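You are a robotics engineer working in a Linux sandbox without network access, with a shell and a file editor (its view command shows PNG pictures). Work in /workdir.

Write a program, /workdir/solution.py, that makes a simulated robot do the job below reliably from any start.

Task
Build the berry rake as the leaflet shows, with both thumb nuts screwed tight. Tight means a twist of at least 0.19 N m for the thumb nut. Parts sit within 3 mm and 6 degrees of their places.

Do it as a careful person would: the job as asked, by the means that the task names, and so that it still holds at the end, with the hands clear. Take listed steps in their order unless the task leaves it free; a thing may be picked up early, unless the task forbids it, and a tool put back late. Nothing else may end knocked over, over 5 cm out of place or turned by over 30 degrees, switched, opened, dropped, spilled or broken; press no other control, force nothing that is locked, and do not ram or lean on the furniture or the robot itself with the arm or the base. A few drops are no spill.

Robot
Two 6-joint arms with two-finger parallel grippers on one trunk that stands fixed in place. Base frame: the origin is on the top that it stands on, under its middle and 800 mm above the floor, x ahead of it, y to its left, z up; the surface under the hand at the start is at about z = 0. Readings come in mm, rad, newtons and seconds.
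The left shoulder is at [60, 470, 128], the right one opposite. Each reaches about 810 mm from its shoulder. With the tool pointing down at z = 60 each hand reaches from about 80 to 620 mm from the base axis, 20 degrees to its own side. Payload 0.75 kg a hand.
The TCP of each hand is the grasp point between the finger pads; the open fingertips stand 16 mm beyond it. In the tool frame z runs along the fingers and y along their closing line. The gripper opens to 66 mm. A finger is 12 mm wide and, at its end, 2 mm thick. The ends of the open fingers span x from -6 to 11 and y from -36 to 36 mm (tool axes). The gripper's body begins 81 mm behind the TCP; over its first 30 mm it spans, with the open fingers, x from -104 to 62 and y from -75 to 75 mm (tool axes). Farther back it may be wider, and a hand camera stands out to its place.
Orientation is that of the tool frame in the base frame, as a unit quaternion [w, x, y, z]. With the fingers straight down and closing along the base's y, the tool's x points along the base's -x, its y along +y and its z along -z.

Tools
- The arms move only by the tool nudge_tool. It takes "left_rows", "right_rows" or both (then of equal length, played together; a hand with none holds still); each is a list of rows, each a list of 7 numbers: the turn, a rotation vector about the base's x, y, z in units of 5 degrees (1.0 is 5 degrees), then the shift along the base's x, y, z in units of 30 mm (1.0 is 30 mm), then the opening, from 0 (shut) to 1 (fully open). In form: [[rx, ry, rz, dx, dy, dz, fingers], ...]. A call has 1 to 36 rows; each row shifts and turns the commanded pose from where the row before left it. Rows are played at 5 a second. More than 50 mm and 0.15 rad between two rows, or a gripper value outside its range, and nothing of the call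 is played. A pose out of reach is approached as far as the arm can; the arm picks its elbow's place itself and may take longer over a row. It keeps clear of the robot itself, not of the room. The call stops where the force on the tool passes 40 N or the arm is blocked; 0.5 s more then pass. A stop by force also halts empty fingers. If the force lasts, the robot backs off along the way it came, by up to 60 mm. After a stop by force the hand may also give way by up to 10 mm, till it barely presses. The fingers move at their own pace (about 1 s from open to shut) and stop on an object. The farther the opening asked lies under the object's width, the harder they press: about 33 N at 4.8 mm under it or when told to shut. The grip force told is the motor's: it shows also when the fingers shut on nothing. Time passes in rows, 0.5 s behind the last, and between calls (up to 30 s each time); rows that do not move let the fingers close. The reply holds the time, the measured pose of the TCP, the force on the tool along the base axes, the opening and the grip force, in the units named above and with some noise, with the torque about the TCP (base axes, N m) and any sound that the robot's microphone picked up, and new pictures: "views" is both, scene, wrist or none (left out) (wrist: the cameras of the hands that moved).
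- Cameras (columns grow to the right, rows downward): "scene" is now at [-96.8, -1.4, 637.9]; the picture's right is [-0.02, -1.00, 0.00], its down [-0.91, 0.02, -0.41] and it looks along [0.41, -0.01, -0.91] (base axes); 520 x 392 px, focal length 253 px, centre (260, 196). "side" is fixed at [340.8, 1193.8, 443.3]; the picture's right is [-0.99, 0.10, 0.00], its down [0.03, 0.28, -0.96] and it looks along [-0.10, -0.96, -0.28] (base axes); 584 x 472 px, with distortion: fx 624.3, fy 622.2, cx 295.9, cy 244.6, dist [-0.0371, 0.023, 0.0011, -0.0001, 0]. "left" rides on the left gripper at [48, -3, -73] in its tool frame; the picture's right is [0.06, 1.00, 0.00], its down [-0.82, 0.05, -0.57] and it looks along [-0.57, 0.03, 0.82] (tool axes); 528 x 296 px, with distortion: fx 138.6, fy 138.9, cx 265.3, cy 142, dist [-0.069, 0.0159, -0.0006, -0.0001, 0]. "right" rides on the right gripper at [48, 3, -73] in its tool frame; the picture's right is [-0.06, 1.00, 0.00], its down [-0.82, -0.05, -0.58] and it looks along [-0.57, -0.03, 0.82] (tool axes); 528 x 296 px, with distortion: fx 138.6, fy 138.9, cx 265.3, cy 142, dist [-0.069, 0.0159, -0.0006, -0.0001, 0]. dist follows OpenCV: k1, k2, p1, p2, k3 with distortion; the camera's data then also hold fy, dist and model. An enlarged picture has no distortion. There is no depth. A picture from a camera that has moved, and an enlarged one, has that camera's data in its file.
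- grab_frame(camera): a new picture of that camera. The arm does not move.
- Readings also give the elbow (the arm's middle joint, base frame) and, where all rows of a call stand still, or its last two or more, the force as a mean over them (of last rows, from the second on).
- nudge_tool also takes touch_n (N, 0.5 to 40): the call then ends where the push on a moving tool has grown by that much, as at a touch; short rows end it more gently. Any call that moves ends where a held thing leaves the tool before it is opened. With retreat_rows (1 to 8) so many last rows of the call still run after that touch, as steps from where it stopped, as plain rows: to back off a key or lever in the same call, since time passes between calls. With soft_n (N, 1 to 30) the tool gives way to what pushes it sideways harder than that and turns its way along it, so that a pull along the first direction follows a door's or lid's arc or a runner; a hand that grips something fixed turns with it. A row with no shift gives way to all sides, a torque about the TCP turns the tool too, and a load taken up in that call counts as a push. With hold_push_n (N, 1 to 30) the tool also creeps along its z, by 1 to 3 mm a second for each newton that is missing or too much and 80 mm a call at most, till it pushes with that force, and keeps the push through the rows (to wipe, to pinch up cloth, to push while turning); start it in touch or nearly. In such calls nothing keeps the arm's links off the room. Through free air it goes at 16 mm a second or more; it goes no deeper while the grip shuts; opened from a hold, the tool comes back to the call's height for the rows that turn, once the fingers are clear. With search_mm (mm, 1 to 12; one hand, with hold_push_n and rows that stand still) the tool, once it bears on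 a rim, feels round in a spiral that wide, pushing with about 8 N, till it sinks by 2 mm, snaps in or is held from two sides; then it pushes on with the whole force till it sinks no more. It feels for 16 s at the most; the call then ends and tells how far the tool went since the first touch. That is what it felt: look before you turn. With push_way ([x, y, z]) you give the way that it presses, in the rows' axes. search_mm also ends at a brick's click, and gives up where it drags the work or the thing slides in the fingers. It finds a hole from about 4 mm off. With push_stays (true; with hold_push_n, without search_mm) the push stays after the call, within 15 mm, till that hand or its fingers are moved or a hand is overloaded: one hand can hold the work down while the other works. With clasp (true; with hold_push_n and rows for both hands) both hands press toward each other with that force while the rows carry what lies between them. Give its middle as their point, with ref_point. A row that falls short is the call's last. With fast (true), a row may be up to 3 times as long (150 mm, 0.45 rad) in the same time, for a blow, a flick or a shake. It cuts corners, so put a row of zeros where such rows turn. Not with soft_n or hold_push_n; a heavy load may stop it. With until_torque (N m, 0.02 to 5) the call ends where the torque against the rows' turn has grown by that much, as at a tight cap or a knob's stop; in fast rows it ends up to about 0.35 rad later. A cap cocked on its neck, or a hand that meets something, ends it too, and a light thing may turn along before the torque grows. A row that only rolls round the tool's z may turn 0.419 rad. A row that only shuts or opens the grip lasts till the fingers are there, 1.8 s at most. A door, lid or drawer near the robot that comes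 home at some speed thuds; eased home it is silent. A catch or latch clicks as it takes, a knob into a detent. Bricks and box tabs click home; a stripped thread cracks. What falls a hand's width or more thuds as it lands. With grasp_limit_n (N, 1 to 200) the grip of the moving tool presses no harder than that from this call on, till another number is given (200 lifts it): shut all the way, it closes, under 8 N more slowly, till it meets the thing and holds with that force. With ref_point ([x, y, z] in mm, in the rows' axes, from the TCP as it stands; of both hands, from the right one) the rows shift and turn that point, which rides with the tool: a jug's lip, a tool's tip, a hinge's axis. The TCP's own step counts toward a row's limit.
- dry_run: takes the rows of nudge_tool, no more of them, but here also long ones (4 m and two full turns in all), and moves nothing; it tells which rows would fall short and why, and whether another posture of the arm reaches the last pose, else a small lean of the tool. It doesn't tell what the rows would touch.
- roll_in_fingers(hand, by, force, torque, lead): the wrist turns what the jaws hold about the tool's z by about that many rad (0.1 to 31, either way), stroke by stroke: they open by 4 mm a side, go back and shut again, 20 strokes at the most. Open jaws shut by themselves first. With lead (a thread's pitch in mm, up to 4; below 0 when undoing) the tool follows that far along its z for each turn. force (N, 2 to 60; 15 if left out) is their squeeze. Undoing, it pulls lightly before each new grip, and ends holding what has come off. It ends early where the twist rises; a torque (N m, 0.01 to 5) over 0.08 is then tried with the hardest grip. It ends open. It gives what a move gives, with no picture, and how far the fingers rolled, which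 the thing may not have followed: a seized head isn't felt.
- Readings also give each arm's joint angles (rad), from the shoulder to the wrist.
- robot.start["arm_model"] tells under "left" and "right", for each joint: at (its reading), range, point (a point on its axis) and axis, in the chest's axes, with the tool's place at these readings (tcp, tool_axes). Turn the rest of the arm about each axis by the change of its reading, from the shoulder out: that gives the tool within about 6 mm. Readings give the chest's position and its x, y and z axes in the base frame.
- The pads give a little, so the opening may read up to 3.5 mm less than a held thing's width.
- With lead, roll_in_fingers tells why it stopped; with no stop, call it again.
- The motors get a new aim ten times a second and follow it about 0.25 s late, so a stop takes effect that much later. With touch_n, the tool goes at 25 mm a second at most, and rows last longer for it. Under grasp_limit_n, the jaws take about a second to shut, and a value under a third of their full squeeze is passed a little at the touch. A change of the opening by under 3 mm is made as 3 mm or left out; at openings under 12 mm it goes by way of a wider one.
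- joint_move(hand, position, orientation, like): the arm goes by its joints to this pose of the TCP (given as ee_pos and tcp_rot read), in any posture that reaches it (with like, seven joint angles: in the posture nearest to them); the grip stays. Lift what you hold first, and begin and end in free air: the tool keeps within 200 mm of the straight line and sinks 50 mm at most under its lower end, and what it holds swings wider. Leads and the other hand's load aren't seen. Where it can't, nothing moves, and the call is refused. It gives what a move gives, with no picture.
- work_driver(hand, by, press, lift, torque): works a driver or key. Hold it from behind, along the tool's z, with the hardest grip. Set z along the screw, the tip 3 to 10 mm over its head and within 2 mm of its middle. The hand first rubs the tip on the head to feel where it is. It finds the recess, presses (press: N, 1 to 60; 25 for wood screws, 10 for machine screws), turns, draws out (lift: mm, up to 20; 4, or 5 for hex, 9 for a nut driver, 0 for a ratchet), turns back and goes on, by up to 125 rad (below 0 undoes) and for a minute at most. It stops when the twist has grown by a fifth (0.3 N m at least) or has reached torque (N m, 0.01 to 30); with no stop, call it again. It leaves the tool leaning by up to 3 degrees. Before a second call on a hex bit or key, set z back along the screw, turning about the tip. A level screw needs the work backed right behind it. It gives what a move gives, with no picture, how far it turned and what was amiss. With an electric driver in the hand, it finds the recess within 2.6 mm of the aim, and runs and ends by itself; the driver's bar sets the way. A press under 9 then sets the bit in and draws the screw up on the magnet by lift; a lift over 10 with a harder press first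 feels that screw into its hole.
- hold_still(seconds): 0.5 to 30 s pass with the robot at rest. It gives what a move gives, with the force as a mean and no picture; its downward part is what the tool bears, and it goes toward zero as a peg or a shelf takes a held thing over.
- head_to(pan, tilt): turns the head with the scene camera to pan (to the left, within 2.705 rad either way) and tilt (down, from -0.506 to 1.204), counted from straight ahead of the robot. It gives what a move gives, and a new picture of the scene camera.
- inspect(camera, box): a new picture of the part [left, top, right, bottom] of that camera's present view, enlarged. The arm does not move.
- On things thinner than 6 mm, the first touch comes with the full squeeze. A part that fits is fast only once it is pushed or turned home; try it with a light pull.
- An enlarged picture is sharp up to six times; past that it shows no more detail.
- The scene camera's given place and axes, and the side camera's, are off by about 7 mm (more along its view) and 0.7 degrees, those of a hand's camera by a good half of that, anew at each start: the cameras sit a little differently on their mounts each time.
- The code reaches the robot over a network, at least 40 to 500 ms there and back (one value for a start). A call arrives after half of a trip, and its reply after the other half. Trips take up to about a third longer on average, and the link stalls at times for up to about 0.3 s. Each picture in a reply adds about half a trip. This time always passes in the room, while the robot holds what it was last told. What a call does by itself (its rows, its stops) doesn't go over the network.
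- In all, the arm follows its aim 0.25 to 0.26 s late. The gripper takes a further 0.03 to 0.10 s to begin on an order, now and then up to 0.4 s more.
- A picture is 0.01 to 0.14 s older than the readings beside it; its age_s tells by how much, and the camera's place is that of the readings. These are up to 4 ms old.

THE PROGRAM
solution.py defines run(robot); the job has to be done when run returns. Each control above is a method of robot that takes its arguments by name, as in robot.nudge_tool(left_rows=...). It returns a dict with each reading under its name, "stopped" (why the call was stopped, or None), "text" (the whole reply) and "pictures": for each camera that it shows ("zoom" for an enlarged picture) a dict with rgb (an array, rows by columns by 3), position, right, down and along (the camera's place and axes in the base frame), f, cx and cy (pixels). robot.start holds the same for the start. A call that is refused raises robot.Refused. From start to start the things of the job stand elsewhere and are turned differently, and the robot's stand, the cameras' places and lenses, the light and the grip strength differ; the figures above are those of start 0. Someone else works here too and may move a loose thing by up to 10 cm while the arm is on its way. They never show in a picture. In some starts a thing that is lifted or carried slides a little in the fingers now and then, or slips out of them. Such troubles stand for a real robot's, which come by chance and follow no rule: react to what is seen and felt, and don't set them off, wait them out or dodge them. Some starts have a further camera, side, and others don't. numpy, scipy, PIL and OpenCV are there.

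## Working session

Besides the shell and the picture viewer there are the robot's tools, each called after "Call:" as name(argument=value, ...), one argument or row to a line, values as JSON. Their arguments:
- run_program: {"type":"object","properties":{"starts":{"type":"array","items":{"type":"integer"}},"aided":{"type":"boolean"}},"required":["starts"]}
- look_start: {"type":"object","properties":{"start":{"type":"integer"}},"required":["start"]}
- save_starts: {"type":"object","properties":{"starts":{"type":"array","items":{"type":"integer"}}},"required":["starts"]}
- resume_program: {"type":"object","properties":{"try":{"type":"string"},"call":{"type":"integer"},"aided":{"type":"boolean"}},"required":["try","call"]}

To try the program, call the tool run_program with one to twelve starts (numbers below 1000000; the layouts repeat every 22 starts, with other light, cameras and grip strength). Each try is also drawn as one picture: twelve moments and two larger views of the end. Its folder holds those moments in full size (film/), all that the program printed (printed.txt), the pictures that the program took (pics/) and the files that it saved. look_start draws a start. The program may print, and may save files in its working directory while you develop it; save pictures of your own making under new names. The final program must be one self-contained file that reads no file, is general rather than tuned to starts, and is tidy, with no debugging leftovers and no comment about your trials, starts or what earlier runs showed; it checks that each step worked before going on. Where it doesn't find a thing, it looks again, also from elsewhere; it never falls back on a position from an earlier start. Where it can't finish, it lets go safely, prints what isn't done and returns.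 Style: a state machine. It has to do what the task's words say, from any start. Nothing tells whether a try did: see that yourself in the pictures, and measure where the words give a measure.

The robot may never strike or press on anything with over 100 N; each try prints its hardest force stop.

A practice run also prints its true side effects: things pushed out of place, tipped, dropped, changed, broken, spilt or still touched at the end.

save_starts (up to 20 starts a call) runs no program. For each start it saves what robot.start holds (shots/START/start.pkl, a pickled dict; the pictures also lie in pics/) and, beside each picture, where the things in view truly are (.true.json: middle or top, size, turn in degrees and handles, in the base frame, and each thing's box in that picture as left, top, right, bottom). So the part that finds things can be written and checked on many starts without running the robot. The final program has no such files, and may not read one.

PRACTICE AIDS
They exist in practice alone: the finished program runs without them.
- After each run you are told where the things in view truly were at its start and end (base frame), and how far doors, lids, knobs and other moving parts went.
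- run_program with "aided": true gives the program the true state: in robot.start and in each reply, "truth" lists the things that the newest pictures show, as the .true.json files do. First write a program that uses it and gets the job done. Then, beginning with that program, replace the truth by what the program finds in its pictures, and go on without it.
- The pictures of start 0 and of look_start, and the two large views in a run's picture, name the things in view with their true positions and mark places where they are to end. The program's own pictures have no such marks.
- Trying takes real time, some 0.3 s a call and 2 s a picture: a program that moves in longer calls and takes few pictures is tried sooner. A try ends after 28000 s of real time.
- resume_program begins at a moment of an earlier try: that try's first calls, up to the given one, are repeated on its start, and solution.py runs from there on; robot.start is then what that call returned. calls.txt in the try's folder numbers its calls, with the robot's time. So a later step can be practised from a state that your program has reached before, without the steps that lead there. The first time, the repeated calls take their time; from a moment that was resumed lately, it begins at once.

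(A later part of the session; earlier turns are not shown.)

```bash
cd /workdir && cat src/40_arm.py && cat dev/rt.py && cat dev/off.py
```

```text
# ---------------------------------------------------------------- the arms

class Setback(Exception):
    """A step didn't work; the state machine decides what to try next."""


class Link:
    """The robot with its newest readings."""

    def __init__(self, robot):
        self.robot, self.readings = robot, robot.start

    def call(self, tool, **arguments):
        reply = getattr(self.robot, tool)(**arguments)
        if 'left_ee_pos' in reply:
            self.readings = reply
        return reply

    def enlarge(self, camera, whole, points, most=6.0):
        """An enlarged picture that holds the points; whole is a View with that camera's lens and place."""
        size = np.array([whole.width, whole.height], float)
        uv = np.clip(whole.project(points), 0, size)
        half = size / 2 * np.clip((np.ptp(uv, axis=0) / size).max(), 1 / most, 1)
        middle = np.clip((uv.min(axis=0) + uv.max(axis=0)) / 2, half, size - half)
        cutout = np.r_[middle - half, middle + half].round(1).tolist()
        return self.call('inspect', camera=camera, box=cutout)['pictures']['zoom']


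class Arm:
    """One arm. Its poses are true ones: the readings with a calibration learnt from its camera."""
    FULL_OPENING = 66.0
    LONGEST_REACH = 600.0
    BLOCKED = 9.0               # mm by which the aim runs ahead of a tool that has met something
    LONGEST_LAG = 42.0          # more than sag and pressing ever put between the aim and the tool
    # Calibration: joint zeros, sag of three joints, shift of the foot, twist of the camera's mount.
    DOUBT = np.r_[np.radians([1.0, 1.5, 1.5, 2.5, 2.5, 3.0, 0.3, 0.3, 0.3]), 9, 9, 1.5, np.radians([0.5] * 3), 3, 3, 7]
    SCATTER = np.radians([0.06, 0.07, 0.07, 0.08, 0.08, 0.1])
    # The room round its own foot that the robot keeps the hand out of.
    FOOT = Shape([lathe([(116, -40), (116, 80), (95, 98)], weight=0)])

    def __init__(self, link, name):
        self.link, self.name = link, name
        start = link.robot.start
        model = start['arm_model'][name]
        chest = frame(np.array(start['chest axes']).T, start['chest position'])
        self.used = [j for j, axis in enumerate(model['axis']) if np.linalg.norm(axis) > 0.5]
        self.axes = unit(np.array(model['axis'])[self.used] @ chest[:3, :3].T)
        self.points = apply(chest, np.array(model['point'])[self.used])
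        self.zero = np.array(model['at'])[self.used]
        self.range = np.array(model['range'])[self.used]
        self.end = chest @ frame(Rotation.from_matrix(np.array(model['tool_axes']).T).as_matrix(), model['tcp'])
        self.shoulder = self.points[1]
        self.side = np.sign(self.shoulder[1])
        self.lens = start['pictures'][name]
        self.given_mount = inv(self.end) @ camera_pose(self.lens)
        self.error, self.covariance = np.zeros(len(self.DOUBT)), np.diag(self.DOUBT ** 2)
        self.sightings = []
        self.slack = np.zeros(6)
        self.order = start[name + '_opening']
        self.held, self.in_hand = None, None
        self.read()
        self.aim = self.chain(self.q)[0]
        if self.aim[2, 2] < -0.999:
            # A hand that hangs about straight down has been told exactly that.
            self.aim = twisted(self.aim, np.r_[np.cross(self.aim[:3, 2], (0, 0, -1)), 0, 0, 0], self.aim[:3, 3])

    # ---- kinematics

    def chain(self, q):
        """The tool's pose, the Jacobian and the joints' places at these angles."""
        T, axes, points = np.eye(4), [], []
        for axis, point, angle in zip(self.axes, self.points, q - self.zero):
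            axes.append(T[:3, :3] @ axis)
            points.append(apply(T, point))
            R = turn_matrix(axis * angle)
            T = T @ frame(R, point - R @ point)
        T, axes, points = T @ self.end, np.array(axes), np.array(points)
        return T, np.r_[axes.T, np.cross(axes, T[:3, 3] - points).T], points

    def true_tool(self, q, error=None):
        error = self.error if error is None else error
        J = self.chain(q)[1]
        sag = np.zeros(6)
        sag[[1, 2, 4]] = error[6:9] * J[5, [1, 2, 4]] / (500, 300, 200)
        return shifted(self.chain(q + error[:6] + sag)[0], *error[9:12])

    def mount(self, error=None):
        error = self.error if error is None else error
        return self.given_mount @ twisted(np.eye(4), error[12:], np.zeros(3))

    def solve(self, T, margin=0.0):
        """The joint angles for a true pose of the tool, or None where it is out of reach."""
        wrist = apply(T, (0, 0, -200)) - self.error[9:12] - self.shoulder
        if not 150 < np.linalg.norm(wrist) < self.LONGEST_REACH - margin or np.hypot(*wrist[:2]) < 70:
            return None
        q = np.array([np.arctan2(-self.side * wrist[1], wrist[0]), 0.1, 1.6, 0.0, 1.3, 0.0])
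        q[5] = wrap(q[5] + turn_vector(T @ inv(self.chain(q)[0])) @ self.chain(q)[1][:3, 5], 2 * np.pi)
        for _ in range(30):
            miss = twist_between(self.true_tool(q), T)
            if np.abs(miss[:3]).max() < 2e-4 and np.abs(miss[3:]).max() < 0.03:
                q[5] = wrap(q[5], 2 * np.pi)
                within = (q > self.range[:, 0] + 0.06).all() and (q < self.range[:, 1] - 0.06).all()
                return q if within and q[4] > 0.25 else None
            step = np.linalg.lstsq(self.chain(q)[1], miss, rcond=None)[0]
            q = q + step * min(1.0, 0.4 / np.abs(step).max())
        return None

    def foot_room(self, q, opening):
        """How far the gripper keeps from the arm's own foot, as the robot reckons it."""
        return self.FOOT.distance(apply(self.chain(q)[0], gripper_cloud(opening)) - self.shoulder * (1, 1, 0))

    # ---- readings and pictures

    def read(self, given=None):
        """Takes over the newest readings; the tool's pose as read sharpens the rounded joint angles."""
        readings = self.link.readings
        weight = 1 / np.array([3e-4] * 3 + [0.1] * 3)
        if given is None:
            w, x, y, z = readings[self.name + '_tcp_rot']
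            given = frame(Rotation.from_quat([x, y, z, w]).as_matrix(), readings[self.name + '_ee_pos'])
            weight[:3] /= 2.5
        q = np.array(readings[self.name + '_joint angles'])[self.used]
        T, J, _ = self.chain(q)
        A = np.r_[J * weight[:, None], np.eye(6) / 5e-4]
        self.q = q + np.linalg.lstsq(A, np.r_[twist_between(T, given) * weight, np.zeros(6)], rcond=None)[0]
        self.tool = self.true_tool(self.q)
        self.opening = readings[self.name + '_opening']
        self.force = np.array(readings[self.name + '_wrist_force'])

    def view(self, points=None, most=6.0):
        """A picture of these points, or else of all that lies ahead of the fingers."""
        if points is None:
            points = apply(self.tool @ self.mount(), [(x, y, 100) for x in (-95, 95) for y in (-85, 15)])
        picture = self.link.enlarge(self.name, View(self.lens, self.tool @ self.mount()), points, most)
        self.read(camera_pose(picture) @ inv(self.given_mount))
        return View(picture, self.tool @ self.mount())

    def finger_masks(self):
        return gripper_shapes(self.tool, self.opening)[:2]

    def cloud(self, T, opening=None):
        """Points all over the gripper and what it holds, with the tool at T."""
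        points = gripper_cloud(max(self.opening, self.order) if opening is None else opening)
        if self.held is not None:
            points = np.vstack([points, apply(self.in_hand, self.held.shape.cloud)])
        return apply(T, points)

    # ---- calibration

    def _camera(self, q, error):
        """The camera's pose at these joint angles; with none, its pose in the tool frame."""
        return self.mount(error) if q is None else self.true_tool(q, error) @ self.mount(error)

    def _camera_slopes(self, q, pivot):
        here = self._camera(q, self.error)
        return np.array([twist_between(here, self._camera(q, self.error + step), pivot) / step.sum()
                         for step in np.diag(self.DOUBT * 1e-3)]).T

    def doubt(self):
        """The covariance of the camera's pose now, about the TCP."""
        G = self._camera_slopes(self.q, self.tool[:3, 3])
        return G @ self.covariance @ G.T + np.diag(spread(0.25, 0.25, 0.6, 0.6) ** 2)

    def learn(self, q, camera, pivot, evidence):
        """Adds a measured pose of the camera and fits the calibration to all such poses anew."""
        noise = np.linalg.inv(evidence + np.diag(spread(20, 20, 50, 50) ** -2))
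        noise += np.diag(spread(0.12, 0.12, 0.3, 0.3) ** 2)
        self.sightings.append([q, camera, pivot, np.linalg.inv(noise), None])
        for again in range(2):
            H, b = np.diag(self.DOUBT ** -2), -self.error / self.DOUBT ** 2
            for sighting in self.sightings:
                q, camera, pivot, weight, G = sighting
                if G is None or len(self.sightings) < 5:
                    G = sighting[4] = self._camera_slopes(q, pivot)
                miss = twist_between(self._camera(q, self.error), camera, pivot)
                if again:
                    weight = weight / (1 + miss @ weight @ miss / 25)
                H, b = H + G.T @ weight @ G, b + G.T @ weight @ miss
            self.covariance = np.linalg.inv(H)
            self.error = self.error + self.covariance @ b
        self.tool = self.true_tool(self.q)

    def sight_fingers(self):
        """Measures where the camera sits against the open fingertips."""
        tips = [(x, y, z) for x, z in ((14, 24), (-8, -8)) for y in (-50, 50)]
        view = self.view(apply(self.tool, tips))
        view.place = self.mount()
        fingers = [(shape, pose(y=k * self.opening / 2)) for k, shape in FINGERS.items()]
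        pivot = np.array([0, 0, TIP_Z])
        G = self._camera_slopes(None, pivot)
        fit = Fitter([view], fingers, np.eye(4), G @ self.covariance @ G.T, pivot=pivot).search(30)
        if fit.good(0.45, 30):
            self.learn(None, inv(fit.T) @ view.place, pivot, fit.evidence)
        return fit.good(0.45, 30)

    # ---- moving

    def _play(self):
        """Half the band within which friction holds each joint against its motor."""
        reach = abs(self.chain(self.q)[1][5, 1])
        return np.radians([0.28, 0.08 + 0.0012 * reach, 0.33, 0.1, 0.16, 0.26])

    def send(self, poses, rest=1, widest=0.145, **options):
        """Plays the steps between these poses, as the motors count them; returns the last reply."""
        fingers = float(np.clip(self.order / self.FULL_OPENING, 0, 1))
        rows = []
        for step in map(twist_between, poses, poses[1:]):
            count = int(max(np.linalg.norm(step[:3]) / widest, np.linalg.norm(step[3:]) / 48)) + 1
            rows += [step / count] * count
        rows += [np.zeros(6)] * rest
        for row in rows:
            self.aim = twisted(self.aim, row, self.aim[:3, 3])
        rows = [np.r_[np.degrees(row[:3]) / 5, row[3:] / 30, fingers].round(5).tolist() for row in rows]
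        for first in range(0, len(rows), 36):
            reply = self.link.call('nudge_tool', **{self.name + '_rows': rows[first:first + 36]}, **options)
            cut_short = reply['stopped'] or 'out of reach' in reply['text']
            if cut_short:
                break
        self.read()
        reached = self.chain(self.q)[0]
        lag = np.linalg.norm((self.aim - reached)[:3, 3])
        astray = lag > self.LONGEST_LAG or angle_between(self.aim, reached) > 0.3
        if cut_short or astray:
            self.aim, self.slack = reached, np.zeros(6)
        if reply['stopped'] and not options:
            raise Setback('the %s arm was stopped: %s' % (self.name, reply['stopped']))
        if not reply['stopped'] and (astray or "the robot's body" in reply['text']):
            raise Setback('the %s arm has not followed' % self.name)
        return reply

    def bias(self):
        """How far each joint's aim leads it beyond what friction takes up: its sag, and any push on the tool."""
        T, J, _ = self.chain(self.q)
        return np.linalg.lstsq(J, twist_between(T, self.aim), rcond=None)[0] - self.slack * self._play()

    def relax(self, bias):
        """Takes back the push that has built up since the bias was this; friction keeps the arm where it is."""
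        self.slack = np.zeros(6)
        self.send([self.aim, self.chain(self.q + bias)[0]])

    def drive(self, path, chosen=None, eagerness=0.8, **options):
        """Follows a list of joint angles; each joint's aim leads it by what friction holds back."""
        before, play = self.q, self._play()
        start = command = before + self.slack * play
        poses, last, slack = [self.chain(start)[0]], before, self.slack
        for q in path:
            moving = np.abs(q - last) > np.radians(0.05) if chosen is None else chosen
            going = np.sign(q - last)
            lead = np.where(going * slack > eagerness, slack, eagerness * going)
            slack = np.where(moving, lead, slack if chosen is None else 0.6 * slack)
            command, last = q + slack * play, q
            poses.append(self.chain(command)[0])
        reply = self.send(poses, **options)
        went = self.q - before
        self.slack = np.clip((command - self.q) / play, -1, 1)
        self.slack = np.where((np.abs(went) > np.radians(0.12)) & (went * slack > 0), np.sign(went), self.slack)
        if reply['stopped']:
            self.slack = np.zeros(6)
        return reply

    def line(self, A, B, pace=25.0):
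        """Joint angles that take the TCP straight from A to B, or None."""
        qa = self.q if A is None else self.solve(A)
        A = self.tool if A is None else A
        qb = self.solve(B)
        if qa is None or qb is None:
            return None
        count = int(np.ceil(max(np.linalg.norm(B[:3, 3] - A[:3, 3]) / pace, np.abs(qb - qa).max() * 200 / pace,
                                angle_between(A, B) * 220 / pace, 0.5)))
        path = []
        for share in np.arange(1, count) / count:
            q = qa + share * (qb - qa)
            aim = frame(self.true_tool(q)[:3, :3], A[:3, 3] + share * (B[:3, 3] - A[:3, 3]))
            for _ in range(4):
                step = np.linalg.lstsq(self.chain(q)[1], twist_between(self.true_tool(q), aim), rcond=None)[0]
                q = q + step * min(1.0, 0.3 / max(np.abs(step).max(), 1e-9))
            path.append(q)
        return path + [qb]

    def move(self, goal, pace=20.0, **options):
        path = None if goal is None else self.line(None, goal, pace)
        if path is None:
            raise Setback('out of reach')
        return self.drive(path, **options)

    def misses(self, points, within):
        """The matrix that turns a twist of the tool into the points' moves, in units of their tolerance."""
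        levers = apply(self.tool, points) - self.tool[:3, 3]
        return np.vstack([np.c_[np.cross(lever, np.eye(3)), np.eye(3)] / np.array(within)[:, None] for lever in levers])

    def trim(self, goal, points, within):
        """One small step toward the goal, by those joints whose scatter is worth it; False where none is."""
        A = np.vstack([self.misses(points, within) / np.sqrt(len(points)), 50 * np.eye(3, 6)])
        miss, AJ = A @ twist_between(self.tool, goal), A @ self.chain(self.q)[1]
        scatter = (np.linalg.norm(AJ, axis=0) * self.SCATTER) ** 2
        best = (miss @ miss, np.zeros(6, bool), np.zeros(6))
        for code in range(1, 64):
            chosen, step = (code >> np.arange(6)) & 1 > 0, np.zeros(6)
            step[chosen] = np.linalg.lstsq(AJ[:, chosen], miss, rcond=None)[0]
            cost = ((AJ @ step - miss) ** 2).sum() + 0.5 * scatter[chosen].sum()
            if cost < best[0]:
                best = (cost, chosen, step)
        if best[1].any():
            self.drive([self.q + best[2]], best[1], 0.7)
        return bool(best[1].any())

    def settle(self, goal, within, points=((TIP_X, 0, TIP_Z),), tries=12):
        """Brings points of the tool frame within so many mm of their places along x, y and z, against friction."""
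        miss = twist_between(self.tool, goal)
        if np.linalg.norm(miss[3:]) > 6 or np.linalg.norm(miss[:3]) > 0.05:
            self.move(goal, 10.0)
        free = self.bias()
        for attempt in range(tries):
            miss = twist_between(self.tool, goal)
            leeway = 1 + max(0, attempt - 5) / 10
            if max(np.abs(self.misses(points, within) @ miss).max(), 50 * np.linalg.norm(miss[:3])) < leeway:
                return True
            if not self.trim(goal, points, within):
                break
            if np.linalg.norm(self.chain(self.q)[1][3:] @ (self.bias() - free)) > self.BLOCKED:
                self.relax(free)
                break
        return False

    def roll(self, angle, pace, **options):
        """Turns the wrist alone, by so many degrees a row; returns why it was stopped, if it was."""
        self.slack[5] = np.sign(angle)
        return self.send([self.aim, self.aim @ pose(rz=angle)], 0, np.radians(pace), **options)['stopped']

    def roll_freely(self, angle):
        """Turns the empty hand; a wobble of its axis tells that the aim is reckoned askew, which is put right."""
        aim, before = self.aim, self.chain(self.q)[0]
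        self.roll(angle, 20.0)
        if abs(angle) > 40:
            x, y, _ = (self.chain(self.q)[0] - before)[:3, 2] @ aim[:3, :3]
            skew = 0.5 * complex(x, y) / (np.exp(1j * np.radians(angle)) - 1)
            self.aim = self.aim @ frame(turn_matrix((-skew.imag, skew.real, 0)), np.zeros(3))

    def grip(self, opening, **options):
        """Sets the fingers and waits for them; returns the opening reached."""
        self.order = float(np.clip(opening, 0, self.FULL_OPENING))
        self.send([], rest=2, **options)
        return self.opening
exec(open('/workdir/dev/off.py').read())
job=offline('/workdir/runs/041_start114/state_199.pkl'); hand=job.hand; arm=hand.arm; world=job.world
seat=job.transfer.seat; front=SIDE_TONGUE[0]
place=seat @ pose(front[0] + 4, 0, SLOT_DEPTH) @ pose(ry=-5) @ pose(-front[0])
goal=hand.above(hand.holding_at(place),26,6)
print(arm.tool[:3,3],goal[:3,3],np.linalg.norm(apply(arm.tool,(0,0,-200))-arm.error[9:12]-arm.shoulder))
for extra in (0, 15, 30, 45, 60, 80, 105, 135, 170, 210, 260, 320):
    height = min(arm.tool[2, 3], goal[2, 3]) + extra
    up, over = (within_reach(arm, shifted(T, z=max(0, height - T[2, 3]))) for T in (arm.tool, goal))
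    if up is None or over is None: continue
    legs = [arm.line(None, up), arm.line(up, over, 30), arm.line(over, goal)]
    print(extra,up[:3,3].round(0),round(elbow_room(world,arm,arm.q),1),[l and [round(elbow_room(world,arm,q)) for q in l] for l in legs])
import glob,os,pickle,time
for f in sorted(glob.glob('/workdir/src/*.py')): exec(open(f).read())
os.makedirs('/tmp/off',exist_ok=True); os.chdir('/tmp/off')
exec(open('/workdir/dev/hooks.py').read())
print=_print
def offline(path):
    class R: start=pickle.load(open(path,'rb'))['start']; Refused=Exception
    job,st=restore(R,path)
    for k,h in job.hands.items(): h.arm.q=pickle.load(open(path,'rb'))['hands'][k].get('q',h.arm.solve(h.rest)); h.arm.tool=h.arm.true_tool(h.arm.q)
    return job
import json
exec(open('/workdir/dev/dv.py').read().split('\n',3)[3])
def zooms(run):
    d=glob.glob('/workdir/runs/'+run)[0]
    calls=[l.split() for l in open(d+'/calls.txt')]
    ins=[int(c[0]) for c in calls if c[3]=='inspect']
    zs=sorted(glob.glob(d+'/pics/*_zoom.png'),key=lambda f:int(f.split('/')[-1].split('_')[0]))
    return dict(zip(ins,zs))
def handview(arm,path):
    p=load(path); T=camera_pose(p)@inv(arm.given_mount)
    q=arm.solve(T); q=arm.q if q is None else q
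    for _ in range(10):
        C,J,_=arm.chain(q); q=q+np.linalg.lstsq(J,twist_between(C,T),rcond=None)[0]
    arm.q=q; arm.tool=arm.true_tool(q)
    return View(p,arm.tool@arm.mount())
```

```bash
cd /workdir && sed -n 1,330p src/70_hand.py
```

```text
# ---------------------------------------------------------------- what a hand does

class Hand:
    """The skills of one arm."""
    # Views of the board for calibration, in the board's frame: x, y, z, yaw, lean.
    LOOKS = {'right': ((0, -20, 150, 0, 0), (32, -40, 150, 90, 0), (40, -230, 130, 90, 0), (0, -130, 140, 180, 0),
                       (-50, -40, 140, 0, 25), (30, -30, 140, -70, 0), (-40, 150, 120, 40, 20)),
             'left': ((0, 240, 140, 0, 0), (40, 150, 140, -90, 0), (30, 330, 120, -90, 0), (-20, 60, 150, -50, 20),
                      (20, 220, 130, 70, 0), (0, 40, 150, 0, 0))}
    ON_NUT, ROUND_NUT = 24.7, 34.0

    def __init__(self, arm, world):
        self.arm, self.world, self.pinch = arm, world, None
        self.calibrated, self.drag = False, 3.0
        self.free = None            # the arm's bias before it began to press
        self.rest = grasp(200, 470 * arm.side, 290, 0)

    # ---- going about

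    def travel(self, goal):
        for leg in route(self.world, self.arm, goal):
            if np.abs(leg[-1] - self.arm.q).max() > 0.012:
                self.arm.drive(leg)
                self.check_hold()

    def above(self, T, height, least=0.0):
        """T raised by that height, or as much of it as the arm reaches."""
        for up in np.linspace(height, least, 6):
            if self.arm.solve(shifted(T, z=up)) is not None:
                return shifted(T, z=up)
        raise Setback('out of reach')

    def rise(self, height, pace):
        """Goes straight up by that height or most of it; at the end of its reach the arm draws in as it rises."""
        arm = self.arm
        goals = [shifted(arm.tool, z=up) for up in np.linspace(height, height / 2, 4)]
        goal = next((T for T in goals if arm.solve(T) is not None), None)
        goal = within_reach(arm, goals[0]) if goal is None else goal
        if goal is not None:
            arm.move(goal, pace)

    def parked(self):
        return np.linalg.norm(self.arm.tool[:3, 3] - self.rest[:3, 3]) < 40

    def park(self):
        arm = self.arm
        if self.parked():
            return
        if self.world.board is not None:
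            return self.travel(self.rest)
        arm.move(within_reach(arm, shifted(arm.tool, z=self.rest[2, 3] - arm.tool[2, 3])), 30)
        arm.move(self.rest, 35)

    def go_over(self, tool):
        """Goes to about this pose, higher if something stands there; False if it can't."""
        arm = self.arm
        for up in (0, 35, 70):
            goal = within_reach(arm, shifted(tool, z=up))
            if goal is not None and elbow_room(self.world, arm, arm.solve(goal)) > 25:
                self.travel(goal)
                arm.send([], rest=1)
                return True
        return False

    def calibrate(self):
        """Learns the arm's and its camera's errors from several views of the board."""
        arm, world = self.arm, self.world
        group = [(shape, T) for shape, T in world.standing() if shape not in (COMB, NUT)]
        fingers_seen, good = arm.sight_fingers(), 0
        for look in self.LOOKS[arm.name]:
            if not self.go_over(world.board @ grasp(*look)):
                continue
            view = arm.view()
            pivot = arm.tool[:3, 3]
            fitter = Fitter([view], group, np.eye(4), arm.doubt(), arm.finger_masks(), pivot)
            fit = fitter.search(100 if good < 2 else 20)
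            if fit.good(0.42, 120):
                arm.learn(arm.q, inv(fit.T) @ view.place, pivot, fit.evidence)
                good += 1
            fingers_seen = fingers_seen or arm.sight_fingers()
        self.calibrated = good >= 3 and fingers_seen
        if not self.calibrated:
            raise Setback('the %s arm could not be calibrated' % arm.name)

    # ---- looking

    def view_of(self, shape, T, margin=12.0):
        grown = shape.corners + margin * np.sign(shape.corners - shape.middle)
        return self.close_up(apply(T, grown))

    def close_up(self, points):
        """A picture of the points; those behind the camera count as drawn forward."""
        camera = self.arm.tool @ self.arm.mount()
        local = apply(inv(camera), points)
        local[:, 2] = np.maximum(local[:, 2], 30)
        return self.arm.view(apply(camera, local))

    def scout(self, part, places):
        """Looks for a part from over these places in turn (x, y and the tool's yaw); returns its pose or None."""
        arm = self.arm
        for x, y, yaw in places:
            if self.go_over(grasp(x, y, 120, yaw)):
                T = search(self.world, part, [arm.view()], self.close_up, arm.finger_masks())
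                if T is not None:
                    return T
        return None

    def sight_part(self, part, sigma, view=None):
        """Refits a part that should lie about where it was last seen; False if it doesn't show there."""
        view = view or self.view_of(part.shape, part.T, 10 + 1.5 * sigma[3])
        hiding = self.arm.finger_masks() + self.world.standing(part)
        sigma = np.maximum(sigma, spread(0, part.kind.spin, 0, 0))
        fit = Fitter([view], part.shape, part.T, sigma, hiding, part.middle(), part.T).search()
        seen = borne_out(view, part, fit, self.arm.finger_masks(), 0.38)
        if seen:
            part.T = self.world.settled(part, fit.T)
        return seen

    def lies_reversed(self, part, tool):
        """Looks steeply down on a part, from near this pose: whether it lies the other way round than was thought."""
        x, y, z = apply(part.T, part.kind.twin.turn[:3, 3] / 2)
        looks = [grasp(x, y, z + 45, yaw_of(part.T @ pose(rz=yaw)), lean)
                 for lean in (0, -15, -30, -42) for yaw in (90, -90)]
        reached = [T for T in looks if self.arm.solve(T) is not None]
        look = min(reached, key=lambda T: angle_between(T, tool), default=tool)
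        lead = 0.0
        for up in (0, 20, -8):
            if abs(lead) < 0.08 and self.go_over(shifted(look, z=up)):
                view = self.view_of(part.shape, part.T, 19)
                if self.sight_part(part, spread(4, 4, 6, 7), view):
                    lead += other_way_round(view, part, self.arm.finger_masks() + self.world.standing(part))
        part.doubtful = lead > -0.08
        return lead > 0.04

    def sight_held(self, more=(), needed=True):
        """Measures how the part lies in the fingers: about as it did, or else slid or turned between the pads."""
        arm, part = self.arm, self.arm.held
        views = [self.view_of(part.shape, arm.tool @ arm.in_hand, 9), *more]
        sway = 2.0 if part.shape in (GATE, HANDLE, NUT) else 0.5
        pivot = apply(arm.tool, (TIP_X, 0, TIP_Z - 4))
        hiding = arm.finger_masks() + [(shape, self.world.body @ seat) for shape, seat in self.world.rake(part)]

        def fitted(guess, turn, slide, tries, keep):
            sigma = np.r_[np.radians([sway, turn, 1.0]), slide, 0.5, slide]
            return Fitter(views, part.shape, guess, sigma, hiding, pivot, arm.tool).search(tries, keep)

        fit = fitted(arm.tool @ arm.in_hand, 3.0, 2.0, 40, 6)
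        for _ in range(2):
            slid = fitted(fit.T, 13.0, 5.0, 200, 10)
            if slid.match < fit.match + 0.04:
                break
            fit = fitted(slid.T, 3.0, 2.0, 20, 3)
        seen = borne_out(views[0], part, fit, arm.finger_masks(), 0.33)
        if seen:
            arm.in_hand = inv(arm.tool) @ fit.T
        elif needed:
            raise Setback('the %s does not show in the fingers' % part.name)
        return seen

    def sight_rake(self, more=(), without=None):
        """Measures where the rake stands: roughly by all of it, then finely by its body."""
        arm, world = self.arm, self.world
        views = [self.view_of(BODY, world.body, 5), *more]
        hiding = arm.finger_masks() + ([(arm.held.shape, arm.tool @ arm.in_hand)] if arm.held else [])
        if without is not None:
            hiding.append((without.shape, without.T))
        pivot, rake = apply(world.body, (0, 0, 40)), world.rake(without)

        def fitted(guess, yaw, lateral, tries):
            sigma = spread(0.4, yaw, lateral, 0.7)
            return Fitter(views, rake, levelled(guess, BOARD_TOP), sigma, hiding, pivot).search(tries)

        fit = fitted(world.body, 1.5, 3, 30)
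        if not fit.good(0.5, 60):
            fit = max(fit, fitted(fitted(world.body, 5, 9, 150).T, 1.5, 3, 10), key=lambda f: f.match)
        if not fit.good(0.33, 60):
            raise Setback('the rake does not show where it stood')
        hiding += [(shape, fit.T @ seat) for shape, seat in rake[1:]]
        fitter = Fitter(views, BODY, levelled(fit.T, BOARD_TOP), spread(0.15, 0.4, 0.6, 0.25), hiding, pivot)
        world.move_body(fitter.refine(fit.T).T)

    # ---- holding

    def holds(self):
        return self.arm.opening > self.pinch.width - 5

    def present_pinch(self):
        return self.pinch._replace(tool=inv(self.arm.in_hand))

    def askew(self):
        """Whether the held part has turned far between the pads."""
        return angle_between(inv(self.arm.in_hand), self.pinch.tool) > np.radians(10)

    def can_set(self, T, lift):
        """Whether the held part, as it now lies in the fingers, can be lowered to T from that height."""
        return effort(self.world, self.arm, self.arm.held, T, self.present_pinch(), lift) is not None

    def check_hold(self):
        if self.arm.held is not None and not self.holds():
            raise Setback('the %s has left the fingers' % self.arm.held.name)

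    def sink(self, depth, firmness=8.0, step=3.0, overrun=10.0):
        """Lowers the tool by that depth, or till it is borne with so many newtons beyond the joints' drag.

        The aim goes no farther than the overrun beyond a tool that has stopped.
        """
        arm = self.arm
        start, short = arm.tool, 0.0
        self.free = arm.bias() if self.free is None else self.free
        while start[2, 3] - arm.tool[2, 3] < depth - 0.6:
            gone = start[2, 3] - arm.tool[2, 3]
            down = min(step, depth - gone + 0.3)
            arm.move(shifted(start, z=-gone - down))
            went = start[2, 3] - arm.tool[2, 3] - gone
            if went > 0.6 * down:
                short, self.free = 0.0, arm.bias() if arm.force[2] < self.drag + 2.5 else self.free
                self.drag += 0.25 * np.clip(arm.force[2] - self.drag, -2, 1)
            else:
                short += down - went
            if short > overrun or (short > 2.5 and arm.force[2] > self.drag + firmness):
                break

    def ease(self):
        """Stops pressing, without lifting."""
        free, self.free = self.free, None
        if free is not None:
            self.arm.relax(free)

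    def approach(self, plan):
        """Goes over the part and looks; returns whether the planned pinch still serves."""
        arm, part, pinch = self.arm, plan.part, plan.pinch
        part.T, arm.order = plan.start, min(pinch.width + 14, arm.FULL_OPENING)
        if part.doubtful and self.lies_reversed(part, part.T @ pinch.tool):
            part.T = part.T @ part.kind.twin.turn
            return False
        self.travel(self.above(part.T @ pinch.tool, 45, 25))
        if not self.sight_part(part, spread(4, 4, 6, 7)):
            raise Setback('the %s is not where it was' % part.name)
        if effort(self.world, arm, part, part.T, pinch, 22) is None:
            return False
        arm.settle(shifted(part.T @ pinch.tool, z=22), (2, 2, 3))
        self.sight_part(part, spread(1.5, 1.5, 1.5, 1.5))
        return True

    def pick(self, plan):
        arm, part, pinch = self.arm, plan.part, plan.pinch
        tool = part.T @ pinch.tool
        wide, narrow = (self.world.clearance(arm.cloud(tool, width), part) for width in (arm.order, pinch.width + 8))
        if wide < min(5, narrow - 1):
            arm.grip(pinch.width + 8)
        arm.settle(shifted(tool, z=13), (1, 1, 2))
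        arm.settle(tool, (1, 1, 0.8), tries=8)
        if arm.tool[2, 3] > tool[2, 3] + 1.5:
            self.sink(arm.tool[2, 3] - tool[2, 3], 4.0)
            self.ease()
        self.close_on(part, pinch)
        part.T = None
        self.rise(max(28, part.kind.entry + 4), 5.0)
        self.check_hold()
        self.sight_held()

    def close_on(self, part, pinch):
        """Shuts the fingers that are round the part; for a gate that lies, they first touch the ground."""
        arm, tool = self.arm, part.T @ pinch.tool
        if np.abs(twist_between(arm.tool, tool, apply(tool, (TIP_X, 0, TIP_Z)))[3:]).max() > 3.0:
            raise Setback('the fingers did not get round the %s' % part.name)
        if part.shape is GATE and tilt_of(pinch.lie) > 1:
            self.sink(7.0, 3.0, 2.0, 5.0)
            self.ease()
        arm.grip(0)
        if abs(arm.opening - pinch.width + 1.5) > 3.5:
            raise Setback('the fingers shut to %.1f mm on the %s' % (arm.opening, part.name))
        in_hand = inv(arm.tool) @ part.T
        in_hand[1, 3] -= apply(in_hand, apply(pinch.tool, (TIP_X, 0, TIP_Z - 4)))[1]
        arm.held, arm.in_hand, self.pinch = part, in_hand, pinch
        part.seat, part.leads = None, []

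    def hold_up(self, place):
        arm = self.arm
        self.travel(place @ inv(arm.in_hand))
        self.sight_held()
        arm.held.T = arm.tool @ arm.in_hand

    def take_over(self, part, pinch):
        """Takes hold of the part that the other hand holds up."""
        arm = self.arm
        arm.order = pinch.width + 14
        self.travel(part.T @ pinch.tool @ pose(z=-55))
        for back, sigma in ((25, spread(4, 4, 6, 6)), (12, spread(1.5, 1.5, 1.5, 1.5))):
            if not self.sight_part(part, sigma):
                raise Setback('the %s does not show in the other hand' % part.name)
            arm.settle(part.T @ pinch.tool @ pose(z=-back), (1.5, 1.5, 1.5))
        arm.settle(part.T @ pinch.tool, (1, 1, 1), tries=8)
        self.close_on(part, pinch)

    def back_away(self):
        """Leaves a part to the other hand: opens, draws back the way the fingers point and goes to rest."""
        self.open_up()
        if not self.parked():
            self.arm.move(within_reach(self.arm, self.arm.tool @ pose(z=-50)), 6.0)
            self.park()

    def open_up(self):
        arm = self.arm
        if arm.held is not None:
            arm.held.T, arm.held = arm.tool @ arm.in_hand, None
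        if arm.order < arm.opening - 3:
            arm.grip(max(arm.opening + 9, 20))

    def let_go(self):
        self.open_up()
        self.rise(30, 6.0)

    def draw_back(self):
        """After a setback: goes up with what it still holds, or else with open fingers."""
        arm = self.arm
        self.ease()
        if arm.held is not None and not self.holds():
            arm.held.leads, arm.held = [self.world.landing(arm.held, arm.tool @ arm.in_hand)], None
        if arm.held is None:
            self.open_up()
        if not self.parked():
            self.rise(30, 5.0)

    def lowest(self, tool):
        """How far the held part's lowest corner is over the board with the tool at this pose."""
        return apply(tool @ self.arm.in_hand, self.arm.held.shape.cloud)[:, 2].min() - BOARD_TOP
```

```bash
cd /workdir && sed -n 330,570p src/70_hand.py
```

```text
    def set_down(self, place):
        """Sets the held part down at a free place on the board."""
        arm = self.arm
        self.travel(self.above(place @ inv(arm.in_hand), 25, 12))
        self.sight_held(needed=False)
        arm.settle(shifted(place, z=6) @ inv(arm.in_hand), (3, 3, 1.5), tries=4)
        self.sink(self.lowest(arm.tool) - self.pinch.gap + 1.5, 4.0)
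        self.ease()
        self.let_go()

    def square_up(self, place):
        """Presses the held part's lower edge on the board, so that it turns back between the pads."""
        tool = place @ self.pinch.tool
        self.travel(self.above(tool, 12 - self.lowest(tool), 5 - self.lowest(tool)))
        self.sink(self.arm.tool[2, 3] - tool[2, 3] + 3, 14.0)
        self.ease()
        self.rise(25, 5.0)
        self.sight_held()

    # ---- fitting

    def holding_at(self, place):
        """The tool's pose that has the held part at this pose in the body's frame."""
        return self.world.body @ place @ inv(self.arm.in_hand)

    def held_points(self, points):
        """Where points of the held part are, in the body's frame."""
        return apply(inv(self.world.body) @ self.arm.tool @ self.arm.in_hand, points)

    def heights_over(self, seat):
        return self.held_points(self.arm.held.kind.marks)[:, 2] - seat[2, 3]

    def sight_both(self):
        close = [self.arm.view()]
        self.sight_held(more=close)
        self.sight_rake(close)

    def line_up(self, place, within, marks=None):
        marks = self.arm.held.kind.marks if marks is None else marks
        return self.arm.settle(self.holding_at(place), within, apply(self.arm.in_hand, marks), 16)

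    def hover(self, place):
        """Brings the held part just over a place in the rake and measures both anew."""
        part = self.arm.held
        peek = part.kind.peek
        self.travel(self.above(self.holding_at(shifted(place, x=-peek)), 14 if peek else 26, 6))
        self.sight_both()
        if not self.can_set(self.world.body @ place, 6):
            raise Setback('the %s cannot be put in as it lies in the fingers' % part.name)
        self.arm.move(self.above(self.holding_at(place), 14, 6), 10.0)
        self.line_up(shifted(place, z=4), (1.5, 1.5, 1.5))
        (self.sight_held if peek else self.sight_both)()

    def fit_on(self, seat):
        """Lowers the held part over its pegs or studs, or into its notches, and eases it past where it catches."""
        arm, kind = self.arm, self.arm.held.kind
        low, leeway = self.pinch.gap or kind.proud - 1.5, 3.6
        for dx, dy in ((0, 0), (0, 0), (-0.8, 0), (0.8, 0), (0, 0.8), (0, -0.8)):
            self.hover(shifted(seat, z=kind.entry))
            start = kind.entry + 2
            for firmness in (7.0, 12.0, 12.0):
                self.line_up(shifted(seat, dx, dy, start), (kind.play, kind.play, 1.0))
                self.sink(self.heights_over(seat).mean() - low, firmness)
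                self.ease()
                self.check_hold()
                self.sight_held()
                height = self.heights_over(seat).max()
                if height < low + leeway:
                    return
                if height >= kind.entry - 4:
                    break
                start, leeway = height + 4, min(leeway + 0.4, 4.8)
            self.lift_out(seat)
        raise Setback('the %s does not go on' % arm.held.name)

    def lift_out(self, seat):
        """Draws the held part straight up, clear of what it was to go on."""
        self.rise(max(self.arm.held.kind.entry + 6 - self.heights_over(seat).min(), 6), 4.0)
        self.check_hold()

    def slot_in(self, seat):
        """Dips the tongue's front corner into the slot, slides it to the slot's end and lets the rest down."""
        arm, front = self.arm, SIDE_TONGUE[0]

        def dipped(pitch, back, depth, aside=0.0):
            return seat @ pose(front[0] + back, aside, SLOT_DEPTH - depth) @ pose(ry=-pitch) @ pose(-front[0])

        def behind():
            return apply(inv(seat), self.held_points(front))[0] - front[0]

        def let_down(aside):
            """True once both corners are down; one that stays up is drawn toward the middle of the slot."""
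            self.free = arm.bias()
            for pitch, back, depth in ((5, 1.5, 5), (5, -1, 5.3), (3.5, -1.5, 5.6), (2, -2, 5.8), (0, -2, 6)):
                arm.move(self.holding_at(dipped(pitch, min(back, behind() - 0.6), depth, aside)))
            for _ in range(4):
                heights = self.heights_over(seat)
                self.sink(max(heights[0], heights.mean()) + 0.3)
                self.ease()
                self.sight_held()
                front_up, rear_up = self.heights_over(seat)
                if max(front_up, rear_up) < 3.5:
                    return True
                if min(front_up, rear_up) > SLOT_DEPTH - 1.5:
                    break
                way = (self.world.body @ seat)[:3, 0] * (-2.0 if rear_up > front_up + 1 else 2.5)
                arm.move(shifted(arm.tool, *way))
            return False

        self.hover(dipped(5, 4, 0))
        for aside in (0, 0, 0.6, -0.6, 0, 1.1, -1.1, 0, 0.6, -0.6):
            self.line_up(dipped(5, 4, -1.5, aside), (1.5, 0.35, 0.9), [front, (15, 0, 0)])
            self.sink(self.heights_over(seat)[0] - SLOT_DEPTH + 4.5)
            self.ease()
            self.check_hold()
            if self.heights_over(seat)[0] < SLOT_DEPTH - 2.5 and let_down(aside):
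                return
            self.lift_out(seat)
            self.sight_both()
            if self.askew():
                break
        raise Setback('the %s does not go in' % arm.held.name)

    def check_seated(self, part, seat):
        """Looks at a part just fitted; returns the twist by which it is off its seat."""
        part.T = self.world.body @ seat
        view = self.view_of(part.shape, part.T)
        self.sight_rake([view], part)
        part.T = self.world.body @ seat
        if not self.sight_part(part, spread(2, 1.5, 1.5, 3), view):
            raise Setback('the %s does not show in its seat' % part.name)
        return twist_between(self.world.body @ seat, part.T, part.middle())

    # ---- screwing

    def nut_grip(self, seat, height):
        """The tool's pose in the middle of a stroke, round a nut that far over its seat; None if out of reach."""
        for yaw in (-90 * self.arm.side, 90 * self.arm.side):
            middle = self.world.body @ pose(*seat[:3, 3], rz=yaw) @ pose(z=6.5 + 0.8 * height + TIP_Z, ry=180)
            ends = (middle @ pose(rz=32), shifted(middle, z=22) @ pose(rz=-32))
            if all(self.arm.solve(end) is not None for end in ends):
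                return middle
        return None

    def go_over_nut(self, nut):
        self.arm.order = self.ROUND_NUT
        self.travel(self.above(self.nut_grip(nut.seat, THREAD_LENGTH), 30, 18))

    def sight_nut(self, nut):
        """Looks at a nut on its stud; returns its height over the seat and the tool's pose for turning it."""
        off = self.check_seated(nut, nut.seat)
        if np.hypot(*off[3:5]) > 2.5 or not -2 < off[5] < THREAD_LENGTH + 2.5:
            raise Setback('the %s is not on its stud' % nut.name)
        height = float(np.clip(off[5], 0, THREAD_LENGTH))
        tool = self.nut_grip(nut.seat, height)
        if tool is None:
            raise Setback('the %s has gone out of reach' % nut.name)
        return height, shifted(tool, *off[3:5])

    def surround(self, tool):
        """Brings the open fingers round the nut; with its joints left slack, the hand doesn't creep in a stroke."""
        arm, tip = self.arm, [(0, 0, TIP_Z)]

        def miss():
            return np.abs(apply(arm.tool, tip) - apply(tool, tip)).max()

        arm.roll_freely(np.degrees(turn_vector(inv(arm.tool) @ tool)[2]))
        if arm.tool[2, 3] > tool[2, 3] + 8:
            arm.settle(shifted(tool, z=14), (1, 1, 2), tip)
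            self.sink(arm.tool[2, 3] - tool[2, 3] - 1, 5.0)
            self.ease()
        if miss() > 1.8:
            arm.settle(tool, (1.2, 1.2, 1.2), tip, 6)
            arm.relax(arm.bias())
        if miss() > 6.5:
            raise Setback('the fingers did not get round the nut')

    def stroke(self, tool, sweep, pace, torque, press=0.0):
        """Turns the nut clockwise once, from this pose of the tool on; True where the torque ends it."""
        arm = self.arm
        self.surround(tool)
        free = arm.bias()
        if abs(arm.grip(0) - self.ON_NUT) > 1.6:
            raise Setback('the fingers shut to %.1f mm on the nut' % arm.opening)
        if press:
            self.sink(4, press, 2.0, 2.5 * press)
        stopped = arm.roll(sweep, pace, until_torque=torque)
        if press or stopped:
            self.free = free
            self.ease()
        arm.grip(self.ROUND_NUT)
        if stopped and 'torque' not in stopped:
            raise Setback('the wrist was stopped: %s' % stopped)
        return bool(stopped)

    def run_down(self, nut):
        """Screws the nut down till about one turn is left, looking after each turn."""
        for _ in range(int(THREAD_LENGTH / THREAD_PITCH) + 4):
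            height, tool = self.sight_nut(nut)
            if height < 1.5 * THREAD_PITCH:
                return
            for _ in range(6):
                if self.stroke(tool @ pose(rz=-30), 60, 15.1, 0.12):
                    break
        raise Setback('the %s does not run down' % nut.name)

    def snug(self, nut):
        """Holds the loose rake down lightly and turns the nut on, till the torque rises or the rake turns along."""
        for attempt in range(18):
            before = self.world.body
            _, tool = self.sight_nut(nut)
            if attempt and self.turned_along(before) or self.stroke(tool @ pose(rz=-30), 60, 6.1, 0.08, 3.0):
                return
        raise Setback('the %s does not come to bear' % nut.name)

    def turned_along(self, before):
        """Whether the rake has gone round with the nut since it stood at this pose."""
        return yaw_of(inv(before) @ self.world.body) < -2.5

    def tighten(self, nut, stops):
        """Presses the rake down and turns the nut by two flats; True once the full torque has ended so many strokes.

        It presses harder where the rake turns along. Fingers that keep slipping press less,
        and are asked for less of a margin over the torque that counts as tight.
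        """
        press = 6.0
        for attempt in range(20):
            before = self.world.body
            _, tool = self.sight_nut(nut)
            if attempt and self.turned_along(before):
                press = min(press + 2, 10)
            elif attempt > 3:
                press = max(press - 0.7, 3)
            start = yaw_of(inv(tool) @ nut.T) % NUT_FACET - 30
            margin = float(np.interp(attempt, (4, 9), (0.03, 0.004)))
            stops -= self.stroke(tool @ pose(rz=start), 16, 1.0, TIGHT + margin, press)
            if not stops:
                return True
        return False
```

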